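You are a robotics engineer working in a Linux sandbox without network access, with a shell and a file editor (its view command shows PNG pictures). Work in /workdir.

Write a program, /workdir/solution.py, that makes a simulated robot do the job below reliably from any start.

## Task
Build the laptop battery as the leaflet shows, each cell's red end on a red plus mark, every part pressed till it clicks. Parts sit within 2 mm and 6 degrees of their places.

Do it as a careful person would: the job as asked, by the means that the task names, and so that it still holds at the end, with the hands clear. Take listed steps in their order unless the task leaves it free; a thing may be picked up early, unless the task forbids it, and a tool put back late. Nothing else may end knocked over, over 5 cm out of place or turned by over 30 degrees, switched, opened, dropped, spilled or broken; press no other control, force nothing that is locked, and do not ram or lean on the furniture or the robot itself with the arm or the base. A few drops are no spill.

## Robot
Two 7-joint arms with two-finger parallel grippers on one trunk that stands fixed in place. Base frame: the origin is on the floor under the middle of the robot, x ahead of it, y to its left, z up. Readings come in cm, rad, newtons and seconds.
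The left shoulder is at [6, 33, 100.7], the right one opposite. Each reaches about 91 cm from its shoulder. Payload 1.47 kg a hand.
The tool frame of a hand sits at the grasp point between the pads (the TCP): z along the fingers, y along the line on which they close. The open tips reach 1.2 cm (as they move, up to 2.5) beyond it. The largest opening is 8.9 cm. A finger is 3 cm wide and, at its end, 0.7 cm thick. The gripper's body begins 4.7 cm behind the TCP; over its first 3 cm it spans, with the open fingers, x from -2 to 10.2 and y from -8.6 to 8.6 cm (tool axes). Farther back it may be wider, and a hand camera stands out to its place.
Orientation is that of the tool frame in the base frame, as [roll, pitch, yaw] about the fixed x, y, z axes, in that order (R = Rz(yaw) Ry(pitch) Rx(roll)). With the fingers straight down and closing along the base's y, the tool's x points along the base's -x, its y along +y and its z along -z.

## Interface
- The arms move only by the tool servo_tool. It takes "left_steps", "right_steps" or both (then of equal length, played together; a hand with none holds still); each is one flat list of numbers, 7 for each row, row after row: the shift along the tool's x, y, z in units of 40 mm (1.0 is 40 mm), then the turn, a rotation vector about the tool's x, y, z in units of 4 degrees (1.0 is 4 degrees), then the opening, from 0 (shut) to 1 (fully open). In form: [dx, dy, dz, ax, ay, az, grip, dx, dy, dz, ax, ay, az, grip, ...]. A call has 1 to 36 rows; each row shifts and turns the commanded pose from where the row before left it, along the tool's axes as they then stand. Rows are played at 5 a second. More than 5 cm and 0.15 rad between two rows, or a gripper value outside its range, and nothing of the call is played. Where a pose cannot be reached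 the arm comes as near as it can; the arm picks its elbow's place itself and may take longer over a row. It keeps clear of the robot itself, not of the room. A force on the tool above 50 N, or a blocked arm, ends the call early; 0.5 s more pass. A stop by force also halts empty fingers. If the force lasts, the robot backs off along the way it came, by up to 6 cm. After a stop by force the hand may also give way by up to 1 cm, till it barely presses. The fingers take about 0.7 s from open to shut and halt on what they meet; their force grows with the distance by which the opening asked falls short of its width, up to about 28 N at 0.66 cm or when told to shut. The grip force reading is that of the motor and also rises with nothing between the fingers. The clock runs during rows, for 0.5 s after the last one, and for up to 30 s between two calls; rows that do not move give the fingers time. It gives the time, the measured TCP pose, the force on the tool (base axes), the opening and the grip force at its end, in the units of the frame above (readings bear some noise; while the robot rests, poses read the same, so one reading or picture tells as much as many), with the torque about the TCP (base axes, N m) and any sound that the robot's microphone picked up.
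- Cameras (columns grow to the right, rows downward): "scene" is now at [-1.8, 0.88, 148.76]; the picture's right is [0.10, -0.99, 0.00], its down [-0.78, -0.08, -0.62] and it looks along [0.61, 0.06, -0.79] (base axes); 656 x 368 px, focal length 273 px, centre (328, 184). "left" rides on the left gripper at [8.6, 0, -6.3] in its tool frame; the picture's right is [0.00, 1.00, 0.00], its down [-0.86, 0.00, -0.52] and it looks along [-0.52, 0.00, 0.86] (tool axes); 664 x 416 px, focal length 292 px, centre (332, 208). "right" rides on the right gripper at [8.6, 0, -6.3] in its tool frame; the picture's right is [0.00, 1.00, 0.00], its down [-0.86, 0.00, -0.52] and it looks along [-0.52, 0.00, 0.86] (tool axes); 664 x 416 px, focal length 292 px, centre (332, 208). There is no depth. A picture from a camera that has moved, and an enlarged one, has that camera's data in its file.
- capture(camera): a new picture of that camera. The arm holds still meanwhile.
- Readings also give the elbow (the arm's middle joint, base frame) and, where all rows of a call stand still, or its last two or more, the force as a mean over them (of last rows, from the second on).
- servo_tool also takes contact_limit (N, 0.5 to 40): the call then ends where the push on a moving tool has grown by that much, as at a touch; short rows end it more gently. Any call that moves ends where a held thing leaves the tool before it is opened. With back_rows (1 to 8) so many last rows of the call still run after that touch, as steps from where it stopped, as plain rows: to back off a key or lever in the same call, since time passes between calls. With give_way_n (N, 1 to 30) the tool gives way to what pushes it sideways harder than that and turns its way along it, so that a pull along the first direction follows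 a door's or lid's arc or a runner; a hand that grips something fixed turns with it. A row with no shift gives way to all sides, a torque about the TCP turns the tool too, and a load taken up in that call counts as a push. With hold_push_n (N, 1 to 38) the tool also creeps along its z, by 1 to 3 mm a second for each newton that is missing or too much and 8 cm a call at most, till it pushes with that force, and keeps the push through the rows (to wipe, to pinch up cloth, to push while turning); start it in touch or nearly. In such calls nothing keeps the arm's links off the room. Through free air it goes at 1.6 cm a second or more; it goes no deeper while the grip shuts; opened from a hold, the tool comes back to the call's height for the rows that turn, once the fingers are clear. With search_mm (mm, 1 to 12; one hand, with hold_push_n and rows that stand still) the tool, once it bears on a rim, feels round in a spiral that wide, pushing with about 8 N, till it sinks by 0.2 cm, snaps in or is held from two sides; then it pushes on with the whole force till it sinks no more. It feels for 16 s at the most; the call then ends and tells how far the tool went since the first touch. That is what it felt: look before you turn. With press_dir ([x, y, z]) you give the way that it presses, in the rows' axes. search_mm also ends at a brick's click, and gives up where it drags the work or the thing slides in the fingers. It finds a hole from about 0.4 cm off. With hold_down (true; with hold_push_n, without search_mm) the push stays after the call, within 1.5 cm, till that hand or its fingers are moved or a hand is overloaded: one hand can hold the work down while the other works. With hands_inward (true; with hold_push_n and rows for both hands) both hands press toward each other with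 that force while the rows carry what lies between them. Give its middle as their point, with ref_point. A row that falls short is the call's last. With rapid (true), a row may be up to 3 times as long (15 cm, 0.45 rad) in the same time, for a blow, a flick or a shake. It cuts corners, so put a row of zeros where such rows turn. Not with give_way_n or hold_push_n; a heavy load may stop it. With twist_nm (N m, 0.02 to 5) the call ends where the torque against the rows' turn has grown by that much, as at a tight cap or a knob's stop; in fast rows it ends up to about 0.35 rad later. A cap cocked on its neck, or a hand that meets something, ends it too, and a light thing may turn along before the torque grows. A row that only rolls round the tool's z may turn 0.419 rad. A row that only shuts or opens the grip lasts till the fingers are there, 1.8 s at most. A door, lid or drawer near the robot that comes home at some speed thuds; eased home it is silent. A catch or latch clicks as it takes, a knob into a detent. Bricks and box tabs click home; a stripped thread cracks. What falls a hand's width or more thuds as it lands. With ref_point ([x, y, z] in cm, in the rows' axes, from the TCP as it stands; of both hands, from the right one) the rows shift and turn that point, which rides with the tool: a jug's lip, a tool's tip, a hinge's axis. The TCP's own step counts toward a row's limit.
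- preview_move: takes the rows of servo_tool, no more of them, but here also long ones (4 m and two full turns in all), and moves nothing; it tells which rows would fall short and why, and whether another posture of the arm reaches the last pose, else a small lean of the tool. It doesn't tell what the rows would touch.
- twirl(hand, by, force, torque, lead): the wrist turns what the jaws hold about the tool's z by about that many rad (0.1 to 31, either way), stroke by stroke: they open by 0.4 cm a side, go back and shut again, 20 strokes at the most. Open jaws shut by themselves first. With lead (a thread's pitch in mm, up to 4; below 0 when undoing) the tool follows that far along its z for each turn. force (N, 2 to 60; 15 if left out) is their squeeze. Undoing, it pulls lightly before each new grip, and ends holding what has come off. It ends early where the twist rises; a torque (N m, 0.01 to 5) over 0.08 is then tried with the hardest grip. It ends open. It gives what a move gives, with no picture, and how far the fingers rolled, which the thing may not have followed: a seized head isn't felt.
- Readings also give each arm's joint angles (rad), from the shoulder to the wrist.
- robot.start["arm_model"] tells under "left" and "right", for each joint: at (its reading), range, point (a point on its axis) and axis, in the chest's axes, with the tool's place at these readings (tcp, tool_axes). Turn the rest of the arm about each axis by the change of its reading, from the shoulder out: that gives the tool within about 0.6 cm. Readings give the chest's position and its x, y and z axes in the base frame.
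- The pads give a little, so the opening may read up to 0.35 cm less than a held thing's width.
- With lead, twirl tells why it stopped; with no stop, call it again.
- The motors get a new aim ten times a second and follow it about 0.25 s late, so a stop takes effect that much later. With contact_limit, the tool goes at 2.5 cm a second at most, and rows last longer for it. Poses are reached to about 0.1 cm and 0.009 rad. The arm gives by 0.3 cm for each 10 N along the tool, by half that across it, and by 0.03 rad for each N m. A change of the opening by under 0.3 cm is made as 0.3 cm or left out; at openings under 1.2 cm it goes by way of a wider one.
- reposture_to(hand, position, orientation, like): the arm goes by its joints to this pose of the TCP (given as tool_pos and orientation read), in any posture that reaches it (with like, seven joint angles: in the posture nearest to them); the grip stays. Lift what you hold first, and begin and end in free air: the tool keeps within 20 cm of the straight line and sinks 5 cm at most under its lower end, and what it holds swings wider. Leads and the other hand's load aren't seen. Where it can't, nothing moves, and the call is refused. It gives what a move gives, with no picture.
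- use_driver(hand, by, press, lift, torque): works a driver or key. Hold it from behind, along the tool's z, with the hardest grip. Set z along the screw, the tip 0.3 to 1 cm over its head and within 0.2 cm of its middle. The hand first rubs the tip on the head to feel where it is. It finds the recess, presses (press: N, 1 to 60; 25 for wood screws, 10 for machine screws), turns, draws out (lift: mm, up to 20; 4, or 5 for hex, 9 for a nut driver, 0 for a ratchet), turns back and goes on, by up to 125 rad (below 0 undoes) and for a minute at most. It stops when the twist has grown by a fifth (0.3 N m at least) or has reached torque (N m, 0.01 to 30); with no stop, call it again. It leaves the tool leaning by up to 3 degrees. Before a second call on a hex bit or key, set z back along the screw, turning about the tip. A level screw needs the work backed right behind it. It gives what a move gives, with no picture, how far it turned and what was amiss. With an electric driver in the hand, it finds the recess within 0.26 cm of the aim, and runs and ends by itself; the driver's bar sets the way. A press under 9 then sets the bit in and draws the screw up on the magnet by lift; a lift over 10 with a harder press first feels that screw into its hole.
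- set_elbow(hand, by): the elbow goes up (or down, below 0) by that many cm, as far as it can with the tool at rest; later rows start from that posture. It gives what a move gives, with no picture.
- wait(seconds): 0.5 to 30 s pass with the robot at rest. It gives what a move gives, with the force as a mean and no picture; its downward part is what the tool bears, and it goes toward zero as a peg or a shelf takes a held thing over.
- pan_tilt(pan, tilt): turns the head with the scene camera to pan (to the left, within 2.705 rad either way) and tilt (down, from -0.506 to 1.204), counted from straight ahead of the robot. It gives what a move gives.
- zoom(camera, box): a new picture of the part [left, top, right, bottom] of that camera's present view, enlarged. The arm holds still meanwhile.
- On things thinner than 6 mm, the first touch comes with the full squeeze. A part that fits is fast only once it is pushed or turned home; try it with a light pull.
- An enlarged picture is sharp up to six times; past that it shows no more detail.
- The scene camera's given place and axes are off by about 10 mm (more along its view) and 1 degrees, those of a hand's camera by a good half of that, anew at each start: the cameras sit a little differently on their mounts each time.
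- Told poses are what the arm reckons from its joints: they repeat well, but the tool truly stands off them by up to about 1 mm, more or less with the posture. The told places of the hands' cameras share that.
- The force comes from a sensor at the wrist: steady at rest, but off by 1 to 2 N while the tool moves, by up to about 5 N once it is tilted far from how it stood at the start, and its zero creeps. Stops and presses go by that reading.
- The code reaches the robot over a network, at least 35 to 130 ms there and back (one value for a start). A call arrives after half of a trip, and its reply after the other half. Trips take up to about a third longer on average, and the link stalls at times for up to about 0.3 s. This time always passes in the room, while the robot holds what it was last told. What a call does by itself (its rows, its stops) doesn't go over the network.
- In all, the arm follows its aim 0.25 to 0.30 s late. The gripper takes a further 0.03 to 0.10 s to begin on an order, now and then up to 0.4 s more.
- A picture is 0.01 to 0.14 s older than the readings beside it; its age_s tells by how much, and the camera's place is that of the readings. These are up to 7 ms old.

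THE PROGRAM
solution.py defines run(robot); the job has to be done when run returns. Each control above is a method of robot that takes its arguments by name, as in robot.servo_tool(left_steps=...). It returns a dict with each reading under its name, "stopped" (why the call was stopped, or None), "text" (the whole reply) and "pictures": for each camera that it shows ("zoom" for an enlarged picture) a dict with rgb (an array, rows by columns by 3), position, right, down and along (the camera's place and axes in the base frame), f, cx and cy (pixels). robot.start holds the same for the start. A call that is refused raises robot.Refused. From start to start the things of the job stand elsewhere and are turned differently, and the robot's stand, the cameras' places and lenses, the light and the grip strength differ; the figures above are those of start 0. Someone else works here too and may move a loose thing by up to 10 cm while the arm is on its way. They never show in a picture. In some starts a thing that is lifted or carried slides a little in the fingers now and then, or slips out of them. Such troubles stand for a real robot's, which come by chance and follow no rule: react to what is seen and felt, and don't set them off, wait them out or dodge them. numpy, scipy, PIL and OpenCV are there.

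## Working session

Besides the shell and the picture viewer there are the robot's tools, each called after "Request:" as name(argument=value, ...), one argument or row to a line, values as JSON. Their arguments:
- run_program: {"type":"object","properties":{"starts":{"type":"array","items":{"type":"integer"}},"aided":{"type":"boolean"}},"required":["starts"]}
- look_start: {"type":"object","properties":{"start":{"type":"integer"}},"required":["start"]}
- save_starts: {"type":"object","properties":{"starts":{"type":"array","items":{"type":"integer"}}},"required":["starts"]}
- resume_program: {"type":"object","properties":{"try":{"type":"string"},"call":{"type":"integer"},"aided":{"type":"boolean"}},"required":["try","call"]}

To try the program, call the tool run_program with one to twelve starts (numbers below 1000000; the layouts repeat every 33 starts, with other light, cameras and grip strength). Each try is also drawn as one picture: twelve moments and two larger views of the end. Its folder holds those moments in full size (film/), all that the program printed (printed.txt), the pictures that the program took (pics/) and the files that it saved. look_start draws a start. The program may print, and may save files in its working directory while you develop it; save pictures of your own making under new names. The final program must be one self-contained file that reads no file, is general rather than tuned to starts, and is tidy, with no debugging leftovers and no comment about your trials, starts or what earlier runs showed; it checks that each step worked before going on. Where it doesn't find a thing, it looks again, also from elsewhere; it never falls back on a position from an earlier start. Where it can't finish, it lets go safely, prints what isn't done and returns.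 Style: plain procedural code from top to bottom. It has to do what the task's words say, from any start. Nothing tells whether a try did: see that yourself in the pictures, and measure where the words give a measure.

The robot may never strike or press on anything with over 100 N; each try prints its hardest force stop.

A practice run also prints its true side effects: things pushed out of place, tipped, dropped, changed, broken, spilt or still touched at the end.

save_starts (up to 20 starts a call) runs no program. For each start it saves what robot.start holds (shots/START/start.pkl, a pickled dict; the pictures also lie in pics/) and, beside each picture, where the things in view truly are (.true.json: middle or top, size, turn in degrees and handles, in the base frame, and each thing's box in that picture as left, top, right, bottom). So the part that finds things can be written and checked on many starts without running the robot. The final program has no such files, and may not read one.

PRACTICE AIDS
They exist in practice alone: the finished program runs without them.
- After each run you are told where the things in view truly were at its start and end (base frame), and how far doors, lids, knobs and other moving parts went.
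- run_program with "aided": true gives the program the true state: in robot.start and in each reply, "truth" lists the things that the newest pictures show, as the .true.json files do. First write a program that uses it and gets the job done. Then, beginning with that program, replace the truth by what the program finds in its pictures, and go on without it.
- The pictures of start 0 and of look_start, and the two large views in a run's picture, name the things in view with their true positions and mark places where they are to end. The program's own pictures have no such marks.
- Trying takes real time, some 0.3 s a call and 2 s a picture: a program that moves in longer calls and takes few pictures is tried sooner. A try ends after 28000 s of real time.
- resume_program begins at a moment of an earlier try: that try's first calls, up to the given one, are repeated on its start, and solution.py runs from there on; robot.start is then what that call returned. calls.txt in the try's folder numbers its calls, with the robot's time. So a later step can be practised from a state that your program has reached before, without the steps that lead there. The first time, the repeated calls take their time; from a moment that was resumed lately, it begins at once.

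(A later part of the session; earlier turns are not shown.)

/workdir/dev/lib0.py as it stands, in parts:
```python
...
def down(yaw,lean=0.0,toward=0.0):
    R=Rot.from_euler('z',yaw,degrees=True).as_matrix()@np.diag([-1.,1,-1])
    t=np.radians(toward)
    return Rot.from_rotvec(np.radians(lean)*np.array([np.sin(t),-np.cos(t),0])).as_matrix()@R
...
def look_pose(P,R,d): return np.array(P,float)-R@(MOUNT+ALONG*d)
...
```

```bash
cd /workdir; python3 - <<'EOF'
import sys;sys.path.insert(0,'/workdir/dev')
from lib0 import *
import json,glob
np.set_printoptions(precision=4,suppress=True,linewidth=170)
l=pickle.load(open('runs/005_start0/log.pkl','rb'))
k=0
for h,sg in(('left',1),('right',-1)):
    m=[]
    for yaw,lean,tow,d,_ in [(0,0,0,26,1.5),(0,12,180,26,1.5),(60,10,0,26,1.2),(90,10,0,26,1),(120,15,0,26,1.2),(180,10,0,26,1.5),(180,31,0,24,1.4),(180,31,0,34,2),(225,0,0,26,1.2),(270,0,0,26,1),(270,0,0,20,1)]:
        R=down(sg*yaw,lean,tow);p=look_pose([61.5,2,75],R,d);c=l[k];k+=1
        m.append(np.r_[R.T@(c['position']-p),R.T@c['along'],R.T@c['right']])
    print(np.array(m).mean(0),np.array(m).std(0))
for f in sorted(glob.glob('runs/007*/pics/*right.json')+glob.glob('runs/008*/pics/*left.json')): 
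    c=json.load(open(f));print(f[-14:],c['position'],c['right'],c['along'])
EOF
```

```text
[ 8.6091 -0.015  -6.2186 -0.5171  0.0007  0.856   0.0007  1.     -0.0004] [0.0711 0.0629 0.0512 0.0022 0.0014 0.0013 0.0023 0.     0.0011]
[ 8.6294  0.0206 -6.3287 -0.5176 -0.      0.8556 -0.0006  1.     -0.0003] [0.0582 0.0441 0.0508 0.002  0.002  0.0012 0.0025 0.     0.002 ]
000_right.json [21.65, -49.46, 112.04] [0.0001, 1.0, -0.0009] [0.5185, -0.0009, -0.8551]
010_right.json [51.92, -6.07, 91.43] [-1.0, 0.0025, -0.003] [0.0039, 0.5172, -0.8559]
016_right.json [61.5, -6.61, 84.21] [-1.0, 0.0018, -0.0018] [0.0025, 0.5162, -0.8565]
022_right.json [61.52, -6.61, 84.01] [-1.0, 0.0001, -0.0034] [0.003, 0.5206, -0.8538]
025_right.json [61.44, -6.67, 90.96] [-1.0, -0.0003, -0.004] [0.0033, 0.5205, -0.8539]
033_right.json [62.31, -32.88, 91.44] [-0.6969, -0.7172, 0.001] [-0.3699, 0.3583, -0.8572]
040_right.json [61.41, 0.12, 85.15] [1.0, 0.0069, 0.0028] [0.0061, -0.5179, -0.8555]
048_right.json [61.23, 0.1, 90.95] [1.0, 0.0056, -0.0007] [0.0023, -0.5174, -0.8558]
056_right.json [42.26, -12.42, 91.36] [0.8579, 0.5139, 0.0014] [0.2661, -0.4418, -0.8567]
062_right.json [63.62, 3.72, 85.15] [1.0, -0.004, 0.0018] [-0.0005, -0.5182, -0.8553]
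065_right.json [63.46, 3.7, 85.16] [1.0, 0.005, 0.0021] [0.0043, -0.5182, -0.8553]
077_right.json [63.19, 3.67, 90.49] [1.0, 0.0052, 0.003] [0.0052, -0.5154, -0.8569]
/116_left.json [71.67, 13.67, 88.63] [1.0, 0.0067, 0.002] [0.0051, -0.5179, -0.8555]
/119_left.json [61.59, 13.67, 88.73] [1.0, -0.0022, -0.0001] [-0.0012, -0.518, -0.8554]
/121_left.json [61.67, 13.68, 86.56] [1.0, -0.0018, -0.0027] [-0.0033, -0.5192, -0.8547]
/129_left.json [61.66, 13.6, 86.22] [1.0, -0.0022, 0.0002] [-0.0009, -0.5198, -0.8543]
/133_left.json [61.59, 13.73, 90.5] [1.0, -0.0015, 0.0014] [0.0004, -0.5188, -0.8549]
/141_left.json [69.18, 27.61, 91.31] [0.4985, -0.8669, 0.0036] [-0.4455, -0.2597, -0.8568]
/147_left.json [61.64, 19.21, 86.55] [1.0, 0.0007, 0.002] [0.0021, -0.5171, -0.8559]
/155_left.json [61.58, 19.26, 91.01] [1.0, 0.0001, 0.0007] [0.0006, -0.5205, -0.8538]
/156_left.json [61.57, 19.26, 91.0] [1.0, 0.0001, 0.0005] [0.0005, -0.5205, -0.8538]
```

```bash
mkdir -p /workdir/src; cd /workdir; cat > src/a_head.py <<'EOF'
"""Builds the laptop battery in the leaflet's order: control board, contact block,
far row of cells, near row of cells, lid, two feet.

Lengths are in cm and poses are 4x4 matrices.  A part's x runs along its length to its
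marked end (plug, fins, red cap, triangle) and its z is up.  The tray's frame lies on the
work board under the tray's middle, with x toward the contact block.
"""
import itertools

import cv2
import numpy as np
from scipy.optimize import least_squares
from scipy.spatial.transform import Rotation

HANDS = ("left", "right")
FULL_OPENING = 8.88
CAMERA_PITCH = 31.2
ROUGH_BENCH_HEIGHT = 75.0

# The kit: half sizes, and the radius of rounded edges.
HALF = {"board": (6.45, 0.8, 0.4), "block": (1.4, 0.8, 0.8), "cell": (3.25, 0.9, 0.9),
        "lid": (11.3, 3.4, 0.65), "foot": (1.2, 0.8, 0.55), "tray": (11.3, 3.4, 0.6)}
ROUNDING = {"block": 0.08, "foot": 0.2}
TRAY_FLOOR = 0.3
PLUS_MARKS = np.array([(x + 2.37, y, TRAY_FLOOR) for y in (2.1, -2.1) for x in (-6.9, 0.0, 6.9)])

# The work board in the tray's frame: x from, x to, y from, y to.
WORK_BOARD = (-35.0, 35.0, -18.5, 14.5)
TABLE_LEVEL = -0.8

now = {}        # the newest readings
sounds = []     # what has been heard
arms = {}       # kinematic model of each arm
aim = {}        # commanded tool pose of each hand
jaws = {}       # commanded opening of each hand
mount = {}      # told camera pose in each tool frame
lens = {}       # true camera pose in each told camera frame
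white = {}      # colour of the work board in each camera
tray = {}       # tray pose as each hand reckons it
world = {}      # work board frame, leaflet, loose parts and seated parts


# ---------------------------------------------------------------- poses

def pose(position=(0, 0, 0), turn=None):
    result = np.eye(4)
    result[:3, 3] = position
    if turn is not None:
        result[:3, :3] = turn
    return result


def turned(axes, degrees):
    """A pure turn about the named axes, each taken as the turns before it left them."""
    return pose(turn=Rotation.from_euler(axes.upper(), degrees, degrees=True).as_matrix())


def nudge(six):
    return pose(six[:3], Rotation.from_rotvec(six[3:]).as_matrix())


def inverse(frame):
    return np.linalg.inv(frame)


def apply(frame, points):
    return np.asarray(points, float) @ frame[:3, :3].T + frame[:3, 3]


def raised(frame, by):
    return pose((0, 0, by)) @ frame


def heading(vector):
    return np.degrees(np.arctan2(vector[1], vector[0]))


def angle(a, b):
    return np.degrees(np.arccos(np.clip(np.dot(a, b), -1, 1)))


def tool_turn(yaw, pitch=0.0, roll=0.0):
    """Fingers down with the camera's side toward yaw; a positive pitch lifts that side."""
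    return turned("zxxy", [0, 0, 0, 0][:0] or 0) if False else \
        turned("z", yaw) @ turned("xy", [180 + roll, pitch])


def grid(*axes):
    return np.array(list(itertools.product(*axes)), float)


def corners(half):
    return grid((-1, 1), (-1, 1), (-1, 1)) * half


EOF
python3 - <<'EOF'
s=open('/workdir/src/a_head.py').read()
s=s.replace('''    return turned("zxxy", [0, 0, 0, 0][:0] or 0) if False else \\
        turned("z", yaw) @ turned("xy", [180 + roll, pitch])''','''    return turned("zxy", [yaw, 180 + roll, pitch])''')
open('/workdir/src/a_head.py','w').write(s)
EOF
cat > src/b_arm.py <<'EOF'
# ---------------------------------------------------------------- arm kinematics

def load_arms(start):
    chest = pose(start["chest position"], np.array(start["chest axes"]).T)
    for hand in HANDS:
        model = start["arm_model"][hand]
        axes = np.array(model["axis"]) @ chest[:3, :3].T
        arms[hand] = {"at": np.array(model["at"]), "range": np.array(model["range"]),
                      "point": apply(chest, model["point"]),
                      "axis": axes / np.linalg.norm(axes, axis=1, keepdims=True),
                      "tool": chest @ pose(model["tcp"], np.array(model["tool_axes"]).T)}


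def forward(hand, joints):
    """The tool's pose and the Jacobian (turns weighted as 30 cm a radian)."""
    arm = arms[hand]
    turns = Rotation.from_rotvec(arm["axis"] * (joints - arm["at"])[:, None]).as_matrix()
    chain, points, axes = np.eye(4), [], []
    for turn, point, axis in zip(turns, arm["point"], arm["axis"]):
        points.append(apply(chain, point))
        axes.append(chain[:3, :3] @ axis)
        chain = chain @ pose(point - turn @ point, turn)
    tool, axes = chain @ arm["tool"], np.array(axes)
    return tool, np.vstack([np.cross(axes, tool[:3, 3] - points).T, 30 * axes.T])


def posture(hand, goal):
    """Joint angles with the elbow up and room to every limit, or None."""
    arm = arms[hand]
    wrist = apply(goal, (0, 0, -24.7)) - arm["point"][0]
    if not 22 < np.linalg.norm(wrist) < 73:
        return None
    swing = np.arctan2(wrist[1], wrist[0]) * np.sign(arm["axis"][0][2])
    moving = [0, 1, 3, 4, 5, 6]
    for upper_arm_roll in (0.0, -0.4, 0.4):
        joints = np.array([swing, 0.5, upper_arm_roll, 1.6, 0.0, 1.1, 0.0])
        tool, jacobian = forward(hand, joints)
        joints[6] = np.arctan2(np.cross(tool[:3, 0], goal[:3, 0]) @ jacobian[3:, 6] / 30,
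                               tool[:3, 0] @ goal[:3, 0])
        for _ in range(25):
            tool, jacobian = forward(hand, joints)
            twist = Rotation.from_matrix(goal[:3, :3] @ tool[:3, :3].T).as_rotvec()
            error = np.r_[goal[:3, 3] - tool[:3, 3], 30 * twist]
            if np.linalg.norm(error) < 0.02:
                break
            jacobian = jacobian[:, moving]
            step = np.linalg.solve(jacobian.T @ jacobian + 0.5 * np.eye(6), jacobian.T @ error)
            joints[moving] += step * min(1.0, 0.4 / np.abs(step).max())
        else:
            return None
        joints[6] = (joints[6] + np.pi) % (2 * np.pi) - np.pi
        if joints[3] < 0.68:
            return None
        low, high = arm["range"].T
        if np.all((joints > low + 0.15) & (joints < high - 0.15)) and joints[5] > 0.2:
            return joints
    return None


# ---------------------------------------------------------------- moving

def take_readings(reply):
    now.update(reply)
    if reply.get("heard"):
        sounds.append(str(reply["heard"]))
    return reply


def read_tool(hand):
    turn = Rotation.from_euler("xyz", now[hand + "_orientation"]).as_matrix()
    return pose(now[hand + "_tool_pos"], turn)


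def servo(robot, hand, goal, step=1.5, **options):
    """Moves in a straight line from the commanded pose; tells whether it got there."""
    start = aim[hand]
    shift = goal[:3, 3] - start[:3, 3]
    twist = Rotation.from_matrix(start[:3, :3].T @ goal[:3, :3]).as_rotvec()
    count = int(np.clip(np.ceil(max(np.linalg.norm(shift) / step, np.linalg.norm(twist) / 0.07)), 1, 36))
    rows = []
    for row in range(count):
        axes = (start @ nudge(np.r_[0, 0, 0, twist * row / count]))[:3, :3]
        rows += [*(axes.T @ shift / count / 4), *(np.degrees(twist) / count / 4), jaws[hand] / FULL_OPENING]
    reply = take_readings(robot.servo_tool(**{hand + "_steps": [float(v) for v in rows]}, **options))
    if not reply["stopped"]:
        aim[hand] = goal
        return True
    reached = read_tool(hand)
    part = np.clip((reached[:3, 3] - start[:3, 3]) @ shift / max(shift @ shift, 1e-9), 0, 1)
    aim[hand] = pose(part * shift) @ start @ nudge(np.r_[0, 0, 0, twist * part])
    if np.linalg.norm(aim[hand][:3, 3] - reached[:3, 3]) > 0.3:
        aim[hand] = reached
    return False


def feel(robot, hand, goal, newtons=3.5):
    """Moves slowly toward the goal; tells whether it touched something on the way."""
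    return not servo(robot, hand, goal, step=0.15, contact_limit=newtons)


def set_jaws(robot, hand, opening):
    jaws[hand] = opening
    servo(robot, hand, aim[hand])


def reposture(robot, hand, goal, joints):
    angles = Rotation.from_matrix(goal[:3, :3]).as_euler("xyz")
    try:
        reply = take_readings(robot.reposture_to(hand=hand, position=goal[:3, 3].tolist(),
                                                 orientation=angles.tolist(), like=joints.tolist()))
    except robot.Refused:
        return False
    aim[hand] = read_tool(hand) if reply["stopped"] else goal
    return not reply["stopped"]


EOF
cat > src/c_cam.py <<'EOF'
# ---------------------------------------------------------------- pictures

def tip_reach(opening):
    """How far the finger tips stand beyond the tool's origin at this opening."""
    return float(np.interp(opening, (0, 1.6, 2.2, 3.1, 4.5, 6.7, 8.9), (2.48, 2.53, 2.53, 2.5, 2.38, 1.96, 1.24)))


def told_camera(picture):
    axes = np.stack([picture["right"], picture["down"], picture["along"]], axis=1)
    return pose(picture["position"], Rotation.from_matrix(axes).as_matrix())


def project(view, points):
    local = apply(inverse(view["camera"]), points)
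    return local[..., :2] / np.maximum(local[..., 2:], 0.5) * view["f"] + view["centre"]


def sample(image, pixels, outside=0):
    pixels = (pixels - 0.5).astype(np.float32)
    return cv2.remap(image, pixels[..., 0], pixels[..., 1], cv2.INTER_LINEAR, borderValue=outside)


def finger_mask(view, opening):
    """1 where the fingers and their links leave the picture free."""
    free = np.ones(view["rgb"].shape[:2], np.uint8)
    tip, gap = tip_reach(opening), opening / 2
    for side in (-1, 1):
        plate = grid((-1.68, 1.68), (gap - 0.08, gap + 0.75), (tip + 0.06, tip - 4.2))
        back = grid((-1.0, 1.0), (gap, gap + 1.4), (tip - 0.8, tip - 4.2))
        links = np.vstack([grid((-1.7, 1.7), (gap - 0.08, gap + 1.7), (tip - 3.9,)),
                           grid((-1.7, 1.7), (0.3, gap + 5.5), (tip - 7.0,))])
        for shape in (plate, back, links):
            pixels = project(view, apply(view["tool"], shape * (1, side, 1)))
            cv2.fillConvexPoly(free, cv2.convexHull(np.round(pixels - 0.5).astype(np.int32)), 0)
    return free


def photograph(robot, hand, points=None):
    """A picture from the hand, enlarged round the given points, with its camera's true pose."""
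    servo(robot, hand, aim[hand])
    whole = robot.start["pictures"][hand]
    if points is None:
        picture = take_readings(robot.capture(camera=hand))["pictures"][hand]
    else:
        size = np.array(whole["rgb"].shape[1::-1], float)
        pixels = project({"camera": aim[hand] @ mount[hand] @ lens[hand], "f": whole["f"],
                          "centre": (whole["cx"], whole["cy"])}, points)
        half = size / 2 * np.clip((np.ptp(pixels, axis=0) / size).max(), 0.2, 0.98)
        middle = np.clip((pixels.min(axis=0) + pixels.max(axis=0)) / 2, half, size - half)
        box = np.r_[middle - half, middle + half].tolist()
        picture = take_readings(robot.zoom(camera=hand, box=box))["pictures"]["zoom"]
    told = told_camera(picture)
    view = {"rgb": picture["rgb"].astype(np.float32) / white[hand], "f": picture["f"],
            "centre": (picture["cx"], picture["cy"]), "told": told, "hand": hand,
            "camera": told @ lens[hand], "tool": told @ inverse(mount[hand])}
    view["free"] = finger_mask(view, now[hand + "_opening"])
    return view


def top_view(view, frame, span, cell):
    """The picture laid out on the frame's xy plane: colours, validity and each pixel's xy."""
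    xs, ys = (np.arange(low + cell / 2, high, cell) for low, high in (span[:2], span[2:]))
    xy = np.stack(np.meshgrid(xs, ys), axis=-1)
    pixels = project(view, apply(frame, np.dstack([xy, np.zeros(xy.shape[:2])])))
    shrink = cell * view["f"] / abs(view["camera"][2, 3] - frame[2, 3])
    image = sample(cv2.GaussianBlur(view["rgb"], (0, 0), max(0.4, 0.4 * shrink)), pixels)
    return image, sample(view["free"].astype(np.float32), pixels) > 0.99, xy


def blobs(mask, cell, least, most):
    """The connected patches of the mask with an area between least and most (cm2)."""
    count, labels, stats, _ = cv2.connectedComponentsWithStats(mask.astype(np.uint8))
    return [labels == k for k in range(1, count) if least < stats[k, cv2.CC_STAT_AREA] * cell ** 2 < most]


def morph(mask, operation, size, cell):
    pixels = 2 * int(size / cell / 2) + 1
    kernel = cv2.getStructuringElement(cv2.MORPH_ELLIPSE, (pixels, pixels))
    return cv2.morphologyEx(mask.astype(np.uint8), operation, kernel) > 0


def is_red(image):
    red, green, blue = np.moveaxis(image, -1, 0)
    return (red > 1.6 * green + 0.03) & (red > 1.6 * blue + 0.03)


EOF
cat > src/d_travel.py <<'EOF'
def travel(robot, hand, goal):
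    joints = posture(hand, goal)
    return joints is not None and reposture(robot, hand, goal, joints)


def park(robot, hand):
    side = 1 if hand == "left" else -1
    goal = pose(arms[hand]["point"][0] + (30, 2 * side, -2)) @ tool_turn(0)
    if np.linalg.norm(aim[hand] - goal) > 0.01 and not travel(robot, hand, goal):
        raise RuntimeError(f"the {hand} arm cannot be drawn back")


def camera_over(hand, target, distance, turn):
    """The tool pose, so turned, from which the camera looks at the target from that far."""
    return pose(target - apply(turn @ mount[hand], (0, 0, distance))) @ turn


def look_down(robot, hand, target, height, yaws):
    """Brings the camera straight over the target, with the first yaw that the arm can take."""
    for pitch in (CAMERA_PITCH, 18.0):
        for yaw in yaws:
            turn = tool_turn(yaw, pitch)
            goal = pose(target + (0, 0, height) - apply(turn, mount[hand][:3, 3])) @ turn
            if travel(robot, hand, goal):
                return True
    return False


EOF
cat > src/e_cal.py <<'EOF'
# ---------------------------------------------------------------- tray and camera calibration

def spot_tray(view, height):
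    """The tray's rough pose from its six red squares, or None."""
    cell, frame = 0.1, pose((*view["camera"][:2, 3], height + TRAY_FLOOR))
    image, valid, xy = top_view(view, frame, (-35, 35, -35, 35), cell)
    squares = blobs(morph(is_red(image) & valid, cv2.MORPH_CLOSE, 0.4, cell), cell, 0.3, 2.2)
    spots = np.array([xy[square].mean(axis=0) @ (1, 1j) for square in squares])
    marks = PLUS_MARKS[:, :2] @ (1, 1j)
    best, found = 0.0, None
    for first, last in itertools.permutations(spots, 2):
        scale = (last - first) / (marks[2] - marks[0])
        if not 0.8 < abs(scale) < 1.25:
            continue
        origin = first - scale * marks[0]
        matches = np.sum(np.abs((origin + scale * marks)[:, None] - spots).min(axis=1) < 0.7)
        if matches < 5:
            continue
        guess = frame @ pose((origin.real, origin.imag, -TRAY_FLOOR)) @ turned("z", np.degrees(np.angle(scale)))
        ends = apply(guess, grid((13.2 * abs(scale), -8.5 * abs(scale)), (-0.4, 0.4), (TRAY_FLOOR,)))
        shade = sample(view["rgb"], project(view, ends)[None]).mean(axis=(0, 2))
        score = matches + shade[:2].mean() - shade[2:].mean()
        if score > best:
            best, found = score, guess
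    return found


def plus_pixels(view, guess):
    """The middles of the white crosses that show clearly: (mark's number, pixel)."""
    cell = 0.025
    arm = np.abs(np.arange(-0.5 + cell / 2, 0.5, cell))
    bar = (arm[:, None] < 0.36) & (arm[None, :] < 0.085)
    cross = cv2.GaussianBlur((bar | bar.T).astype(np.float32), (0, 0), 1.5)
    found = []
    for number, mark in enumerate(PLUS_MARKS):
        frame = guess @ pose(mark)
        image, valid, _ = top_view(view, frame, (-1.1, 1.1, -1.1, 1.1), cell)
        match = cv2.matchTemplate(np.ascontiguousarray(image[..., 1]), cross, cv2.TM_CCOEFF_NORMED)
        if valid.all() and match.max() > 0.85:
            weight = np.maximum(match - match.max() + 0.05, 0)
            row, column = [(weight * index).sum() / weight.sum() for index in np.indices(match.shape)]
            offset = (np.array([column, row]) - (len(match) - 1) / 2) * cell
            found.append((number, project(view, apply(frame, (*offset, 0)))))
    return found


def solve_camera(hand, sightings, height=None):
    """Fits the camera's mounting error and the tray's pose to the crosses seen."""
    guess = tray[hand]

    def tray_of(values):
        return guess @ nudge(np.r_[values[6:9], 0, 0, values[9]])

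    def misses(values):
        marks = apply(tray_of(values), PLUS_MARKS)
        rows = [0.01 * values[:3], values[3:6]]
        for view, number, pixel in sightings:
            camera = view["told"] @ nudge(values[:6])
            miss = project({**view, "camera": camera}, marks[number]) - pixel
            rows.append(miss * 25 / view["f"])
        if height is not None:
            rows.append([5 * (tray_of(values)[2, 3] - height)])
        return np.concatenate(rows)

    solution = least_squares(misses, np.zeros(10), loss="soft_l1", f_scale=0.05)
    lens[hand], tray[hand] = nudge(solution.x[:6]), tray_of(solution.x)
    return np.median(np.abs(solution.fun))


def find_tray(robot, hand):
    """Looks over the bench ahead until the tray shows."""
    for x, y in ((55, 0), (55, 15), (55, -15), (68, 0), (45, 0)):
        if look_down(robot, hand, np.array([x, y, ROUGH_BENCH_HEIGHT]), 34, (0, 30, -30)):
            view = photograph(robot, hand)
            view["rgb"] /= np.percentile(view["rgb"][view["free"] > 0], 80, axis=0)
            found = spot_tray(view, ROUGH_BENCH_HEIGHT)
            if found is not None:
                return found
    raise RuntimeError("the tray was not found")


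def calibrate(robot, hand):
    """Learns the camera's true mounting, the colour cast and the tray's pose for this hand."""
    along = heading(tray[hand][:3, 0])
    middle = apply(tray[hand], PLUS_MARKS.mean(axis=0))
    outward = heading(middle - arms[hand]["point"][0])
    sightings, mounts = [], []
    for yaw, pitch, shift in ((90, CAMERA_PITCH, 0), (90, CAMERA_PITCH, 11), (90, CAMERA_PITCH, -11),
                              (180, 5, 0), (-90, 5, 7), (-90, 5, -7), (0, 20, 0)):
        target = middle + shift * tray[hand][:3, 0]
        leans = [turned("zyz", [outward, -lean, -outward]) for lean in (0, 8, 16, 24)]
        goals = [camera_over(hand, target, 26, lean @ tool_turn(along + yaw, pitch)) for lean in leans]
        if not any(travel(robot, hand, goal) for goal in goals):
            continue
        view = photograph(robot, hand, apply(tray[hand], corners((15, 6, 0.1))))
        mounts.append(inverse(read_tool(hand)) @ view["told"])
        if not sightings:
            image, valid, xy = top_view(view, tray[hand], (-16, 16, -7, 7), 0.1)
            pale = valid & (image.mean(axis=2) > np.percentile(image.mean(axis=2)[valid], 70))
            colour = np.median(image[pale], axis=0)
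            white[hand] = white[hand] * colour
            view["rgb"] /= colour
        guess = spot_tray(view, tray[hand][2, 3])
        if guess is not None and guess[:3, 0] @ tray[hand][:3, 0] > 0.9:
            sightings += [(view, number, pixel) for number, pixel in plus_pixels(view, guess)]
    if len(sightings) < 14 or solve_camera(hand, sightings) > 0.06:
        raise RuntimeError(f"the {hand} camera could not be calibrated on the tray")
    mean = np.mean(mounts, axis=0)
    mount[hand] = pose(mean[:3, 3], Rotation.from_matrix(mean[:3, :3]).as_matrix())

    # A touch on the tray's floor ties the heights seen to the finger tips.
    set_jaws(robot, hand, 0.0)
    for x in (0.0, 6.9, -6.9):
        for flip in (0, 180):
            floor = raised(tray[hand], TRAY_FLOOR + tip_reach(0)) @ pose((x, 0, 0)) @ tool_turn(flip)
            if travel(robot, hand, raised(floor, 4)):
                servo(robot, hand, raised(floor, 1.2))
                touched = feel(robot, hand, raised(floor, -1.0))
                height = read_tool(hand)[2, 3] - tip_reach(0) - TRAY_FLOOR
                servo(robot, hand, raised(floor, 5))
                if touched and abs(height - tray[hand][2, 3]) < 0.6:
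                    solve_camera(hand, sightings, height)
                    set_jaws(robot, hand, FULL_OPENING)
                    return
    raise RuntimeError(f"the {hand} hand did not feel the tray's floor")


def prepare(robot):
    for store in (now, sounds, arms, world):
        store.clear()
    take_readings(robot.start)
    load_arms(robot.start)
    for hand in HANDS:
        aim[hand], jaws[hand] = read_tool(hand), FULL_OPENING
        mount[hand] = inverse(aim[hand]) @ told_camera(robot.start["pictures"][hand])
        lens[hand], white[hand] = np.eye(4), np.full(3, 160, np.float32)
    for hand in HANDS:
        park(robot, hand)
    tray["left"] = find_tray(robot, "left")
    calibrate(robot, "left")
    park(robot, "left")
    tray["right"] = tray["left"]
    calibrate(robot, "right")


EOF
cat > src/collect.py <<'EOF'
import pickle
def run(robot):
    truth={}
    log=[]
    orig=photograph
    def ph(robot,hand,points=None,tag=None):
        v=orig(robot,hand,points)
        for t in now.get('truth',[]):
            if 'size' in t: truth[(t['name'],round(t['centre'][0]),round(t['centre'][1]))]=t
        log.append({**v,'rgb':np.round(v['rgb']*white[hand]).astype(np.uint8),'white':white[hand].copy(),'tag':tag,'truth':now.get('truth'),'opening':now[hand+'_opening']})
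        return v
    globals()['photograph']=ph
    so=solve_camera
    def sc(hand,s,height=None):
        r=so(hand,s,height); print(hand,len(s),'res %.3f'%r,'lens',np.round(lens[hand][:3,3],2),np.round(Rotation.from_matrix(lens[hand][:3,:3]).as_rotvec(degrees=True),2),'tray',np.round(tray[hand][:3,3],2),round(heading(tray[hand][:3,0]),2),height); return r
    globals()['solve_camera']=sc
    try:
        prepare(robot)
        print([t['centre'] for t in truth.values() if 'shell' in t['name']],np.round(mount['left'][:3,3],2),np.round(mount['right'][:3,3],2),white)
        for hand,sg in (('right',1),('left',-1)):
            T=tray[hand]
            for y in (-14,6):
                ok=look_down(robot,hand,apply(T,(sg*19,y,0)),32,(0,20,-20,180,160,200))
                if ok: ph(robot,hand,tag='survey')
                else: print('no survey',hand,y)
            ncell=0
            for t in list(truth.values()):
                kind=t['name'].split()[-1]
                if kind not in HALF or 'work' in t['name']: continue
                c=np.array(t['centre']); lx=apply(inverse(T),c)[0]
                if (lx>0.5)!=(sg>0): continue
                if kind=='cell':
                    ncell+=1
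                    if ncell>1 and t['tilt']==9: continue
                out=heading(c-arms[hand]['point'][0])
                yaws=[out+d for d in (0,45,-45,90,-90,135,-135)] if kind not in('lid','board') else (0,180,30,-30)
                if not look_down(robot,hand,c,20 if kind!='lid' else 25,yaws): print('no look',t); continue
                P=pose(c)@turned('z',t['yaw'])
                ph(robot,hand,apply(P,corners(np.array(HALF[kind])+(3,3,0))),tag=('top',t))
                set_jaws(robot,hand,3.2)
                done=False
                for lean in (0,10,20,30):
                    for flip in (0,180):
                        if done: break
                        R=turned('zyz',[out,-lean,-out])@tool_turn(t['yaw']+flip)
                        if c[0]>T[0,3]+8 and R[0,0]>0.3: continue
                        done=travel(robot,hand,pose(c)@R@pose((0,0,-7)))
                if done: ph(robot,hand,apply(P,corners(np.array(HALF[kind])+(1.5,1.5,0))),tag=('pre',t))
                servo(robot,hand,aim[hand]@pose((0,0,-3)))
                set_jaws(robot,hand,FULL_OPENING)
            park(robot,hand)
    finally:
        pickle.dump(dict(log=log,tray=tray,lens=lens,mount=mount,white=white,truth=list(truth.values()),arms=arms),open('log.pkl','wb'))
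EOF
cat src/a_head.py src/b_arm.py src/c_cam.py src/d_travel.py src/e_cal.py src/collect.py > solution.py; python3 -c "import solution"
```

```text
(no output)
```

Request:
run_program(
  starts=[5],
  aided=true,
)

```text
start 5: the program ran to its end; ended at 197 s after 137 calls; force stops 0; side effects: none; picture: runs/009_start5/film.png
truly, at the start (base frame, cm): control board middle [57.0, -1.0, 75.9], turned -90.0 degrees; yellow contact block middle [46.3, -18.7, 74.8], turned -96.0 degrees; battery cell middle [53.5, 18.6, 75.7], turned 109.0 degrees; battery cell middle [54.4, -29.2, 75.7], turned -161.0 degrees; battery cell middle [51.3, 3.5, 75.7], turned -38.0 degrees; battery cell middle [50.9, -12.0, 75.7], turned -82.0 degrees; battery cell middle [75.9, 28.9, 75.7], turned -101.0 degrees; battery cell middle [73.9, -20.9, 75.7], turned 138.0 degrees; battery lid middle [76.7, -3.0, 75.9], turned -90.0 degrees; grey battery foot middle [58.0, 28.9, 75.3], turned -164.0 degrees; grey battery foot middle [70.6, -32.7, 75.3], turned -131.0 degrees; battery work board middle [64.5, -3.0, 74.7], turned -90.0 degrees; battery shell middle [66.5, -3.0, 75.6], turned -90.0 degrees
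truly, at the end (base frame, cm): control board middle [57.0, -1.0, 75.9], turned -90.0 degrees; yellow contact block middle [46.3, -18.7, 74.8], turned -96.0 degrees; battery cell middle [53.6, 18.7, 75.7], turned 109.0 degrees; battery cell middle [54.5, -29.3, 75.7], turned -161.0 degrees; battery cell middle [51.4, 3.6, 75.7], turned -38.0 degrees; battery cell middle [51.0, -12.0, 75.7], turned -82.0 degrees; battery cell middle [76.0, 28.9, 75.7], turned -101.0 degrees; battery cell middle [74.0, -20.8, 75.7], turned 138.0 degrees; battery lid middle [76.7, -3.0, 75.9], turned -90.0 degrees; grey battery foot middle [58.0, 28.9, 75.3], turned -164.0 degrees
left 40 res 0.007 lens [0.18 0.39 0.67] [-0.18  0.17 -0.14] tray [66.62 -3.02 74.67] -89.97 None
left 40 res 0.007 lens [0.18 0.4  0.65] [-0.18  0.17 -0.14] tray [66.61 -3.01 74.69] -89.97 74.69
right 39 res 0.006 lens [-0.28 -0.27 -0.85] [ 0.24 -0.22  0.15] tray [66.53 -2.93 74.81] -89.94 None
right 39 res 0.006 lens [-0.28 -0.28 -0.81] [ 0.25 -0.23  0.16] tray [66.54 -2.93 74.76] -89.94 74.76
[[66.5, -3.0, 75.6]] [ 8.58 -0.   -6.19] [ 8.61 -0.   -6.32] {'left': array([146.53192, 150.43326, 148.64215], dtype=float32), 'right': array([151.39212, 146.03531, 137.63647], dtype=float32)}
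```

```bash
cd /workdir; ls; ls src dev runs; cat src/a_head.py src/b_arm.py
```

```text
dev
pics
runs
shots
solution.py
src
start0
dev:
base0.py
cal0.py
cal1.py
kin.py
lib0.py
mont.py
ortho.py
xl0.npy
xr0.npy

runs:
001_start0
003_start0
004_start0
005_start0
006_start0
007_start0
008_start0
009_start5

src:
a_head.py
b_arm.py
c_cam.py
collect.py
d_travel.py
e_cal.py
"""Builds the laptop battery in the leaflet's order: control board, contact block,
far row of cells, near row of cells, lid, two feet.

Lengths are in cm and poses are 4x4 matrices.  A part's x runs along its length to its
marked end (plug, fins, red cap, triangle) and its z is up.  The tray's frame lies on the
work board under the tray's middle, with x toward the contact block.
"""
import itertools

import cv2
import numpy as np
from scipy.optimize import least_squares
from scipy.spatial.transform import Rotation

HANDS = ("left", "right")
FULL_OPENING = 8.88
CAMERA_PITCH = 31.2
ROUGH_BENCH_HEIGHT = 75.0

# The kit: half sizes, and the radius of rounded edges.
HALF = {"board": (6.45, 0.8, 0.4), "block": (1.4, 0.8, 0.8), "cell": (3.25, 0.9, 0.9),
        "lid": (11.3, 3.4, 0.65), "foot": (1.2, 0.8, 0.55), "tray": (11.3, 3.4, 0.6)}
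ROUNDING = {"block": 0.08, "foot": 0.2}
TRAY_FLOOR = 0.3
PLUS_MARKS = np.array([(x + 2.37, y, TRAY_FLOOR) for y in (2.1, -2.1) for x in (-6.9, 0.0, 6.9)])

# The work board in the tray's frame: x from, x to, y from, y to.
WORK_BOARD = (-35.0, 35.0, -18.5, 14.5)
TABLE_LEVEL = -0.8

now = {}        # the newest readings
sounds = []     # what has been heard
arms = {}       # kinematic model of each arm
aim = {}        # commanded tool pose of each hand
jaws = {}       # commanded opening of each hand
mount = {}      # told camera pose in each tool frame
lens = {}       # true camera pose in each told camera frame
white = {}      # colour of the work board in each camera
tray = {}       # tray pose as each hand reckons it
world = {}      # work board frame, leaflet, loose parts and seated parts


# ---------------------------------------------------------------- poses

def pose(position=(0, 0, 0), turn=None):
    result = np.eye(4)
    result[:3, 3] = position
    if turn is not None:
        result[:3, :3] = turn
    return result


def turned(axes, degrees):
    """A pure turn about the named axes, each taken as the turns before it left them."""
    return pose(turn=Rotation.from_euler(axes.upper(), degrees, degrees=True).as_matrix())


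def nudge(six):
    return pose(six[:3], Rotation.from_rotvec(six[3:]).as_matrix())


def inverse(frame):
    return np.linalg.inv(frame)


def apply(frame, points):
    return np.asarray(points, float) @ frame[:3, :3].T + frame[:3, 3]


def raised(frame, by):
    return pose((0, 0, by)) @ frame


def heading(vector):
    return np.degrees(np.arctan2(vector[1], vector[0]))


def angle(a, b):
    return np.degrees(np.arccos(np.clip(np.dot(a, b), -1, 1)))


def tool_turn(yaw, pitch=0.0, roll=0.0):
    """Fingers down with the camera's side toward yaw; a positive pitch lifts that side."""
    return turned("zxy", [yaw, 180 + roll, pitch])


def grid(*axes):
    return np.array(list(itertools.product(*axes)), float)


def corners(half):
    return grid((-1, 1), (-1, 1), (-1, 1)) * half


# ---------------------------------------------------------------- arm kinematics

def load_arms(start):
    chest = pose(start["chest position"], np.array(start["chest axes"]).T)
    for hand in HANDS:
        model = start["arm_model"][hand]
        axes = np.array(model["axis"]) @ chest[:3, :3].T
        arms[hand] = {"at": np.array(model["at"]), "range": np.array(model["range"]),
                      "point": apply(chest, model["point"]),
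                      "axis": axes / np.linalg.norm(axes, axis=1, keepdims=True),
                      "tool": chest @ pose(model["tcp"], np.array(model["tool_axes"]).T)}


def forward(hand, joints):
    """The tool's pose and the Jacobian (turns weighted as 30 cm a radian)."""
    arm = arms[hand]
    turns = Rotation.from_rotvec(arm["axis"] * (joints - arm["at"])[:, None]).as_matrix()
    chain, points, axes = np.eye(4), [], []
    for turn, point, axis in zip(turns, arm["point"], arm["axis"]):
        points.append(apply(chain, point))
        axes.append(chain[:3, :3] @ axis)
        chain = chain @ pose(point - turn @ point, turn)
    tool, axes = chain @ arm["tool"], np.array(axes)
    return tool, np.vstack([np.cross(axes, tool[:3, 3] - points).T, 30 * axes.T])


def posture(hand, goal):
    """Joint angles with the elbow up and room to every limit, or None."""
    arm = arms[hand]
    wrist = apply(goal, (0, 0, -24.7)) - arm["point"][0]
    if not 22 < np.linalg.norm(wrist) < 73:
        return None
    swing = np.arctan2(wrist[1], wrist[0]) * np.sign(arm["axis"][0][2])
    moving = [0, 1, 3, 4, 5, 6]
    for upper_arm_roll in (0.0, -0.4, 0.4):
        joints = np.array([swing, 0.5, upper_arm_roll, 1.6, 0.0, 1.1, 0.0])
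        tool, jacobian = forward(hand, joints)
        joints[6] = np.arctan2(np.cross(tool[:3, 0], goal[:3, 0]) @ jacobian[3:, 6] / 30,
                               tool[:3, 0] @ goal[:3, 0])
        for _ in range(25):
            tool, jacobian = forward(hand, joints)
            twist = Rotation.from_matrix(goal[:3, :3] @ tool[:3, :3].T).as_rotvec()
            error = np.r_[goal[:3, 3] - tool[:3, 3], 30 * twist]
            if np.linalg.norm(error) < 0.02:
                break
            jacobian = jacobian[:, moving]
            step = np.linalg.solve(jacobian.T @ jacobian + 0.5 * np.eye(6), jacobian.T @ error)
            joints[moving] += step * min(1.0, 0.4 / np.abs(step).max())
        else:
            return None
        joints[6] = (joints[6] + np.pi) % (2 * np.pi) - np.pi
        if joints[3] < 0.68:
            return None
        low, high = arm["range"].T
        if np.all((joints > low + 0.15) & (joints < high - 0.15)) and joints[5] > 0.2:
            return joints
    return None


# ---------------------------------------------------------------- moving

def take_readings(reply):
    now.update(reply)
    if reply.get("heard"):
        sounds.append(str(reply["heard"]))
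    return reply


def read_tool(hand):
    turn = Rotation.from_euler("xyz", now[hand + "_orientation"]).as_matrix()
    return pose(now[hand + "_tool_pos"], turn)


def servo(robot, hand, goal, step=1.5, **options):
    """Moves in a straight line from the commanded pose; tells whether it got there."""
    start = aim[hand]
    shift = goal[:3, 3] - start[:3, 3]
    twist = Rotation.from_matrix(start[:3, :3].T @ goal[:3, :3]).as_rotvec()
    count = int(np.clip(np.ceil(max(np.linalg.norm(shift) / step, np.linalg.norm(twist) / 0.07)), 1, 36))
    rows = []
    for row in range(count):
        axes = (start @ nudge(np.r_[0, 0, 0, twist * row / count]))[:3, :3]
        rows += [*(axes.T @ shift / count / 4), *(np.degrees(twist) / count / 4), jaws[hand] / FULL_OPENING]
    reply = take_readings(robot.servo_tool(**{hand + "_steps": [float(v) for v in rows]}, **options))
    if not reply["stopped"]:
        aim[hand] = goal
        return True
    reached = read_tool(hand)
    part = np.clip((reached[:3, 3] - start[:3, 3]) @ shift / max(shift @ shift, 1e-9), 0, 1)
    aim[hand] = pose(part * shift) @ start @ nudge(np.r_[0, 0, 0, twist * part])
    if np.linalg.norm(aim[hand][:3, 3] - reached[:3, 3]) > 0.3:
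        aim[hand] = reached
    return False


def feel(robot, hand, goal, newtons=3.5):
    """Moves slowly toward the goal; tells whether it touched something on the way."""
    return not servo(robot, hand, goal, step=0.15, contact_limit=newtons)


def set_jaws(robot, hand, opening):
    jaws[hand] = opening
    servo(robot, hand, aim[hand])


def reposture(robot, hand, goal, joints):
    angles = Rotation.from_matrix(goal[:3, :3]).as_euler("xyz")
    try:
        reply = take_readings(robot.reposture_to(hand=hand, position=goal[:3, 3].tolist(),
                                                 orientation=angles.tolist(), like=joints.tolist()))
    except robot.Refused:
        return False
    aim[hand] = read_tool(hand) if reply["stopped"] else goal
    return not reply["stopped"]
```

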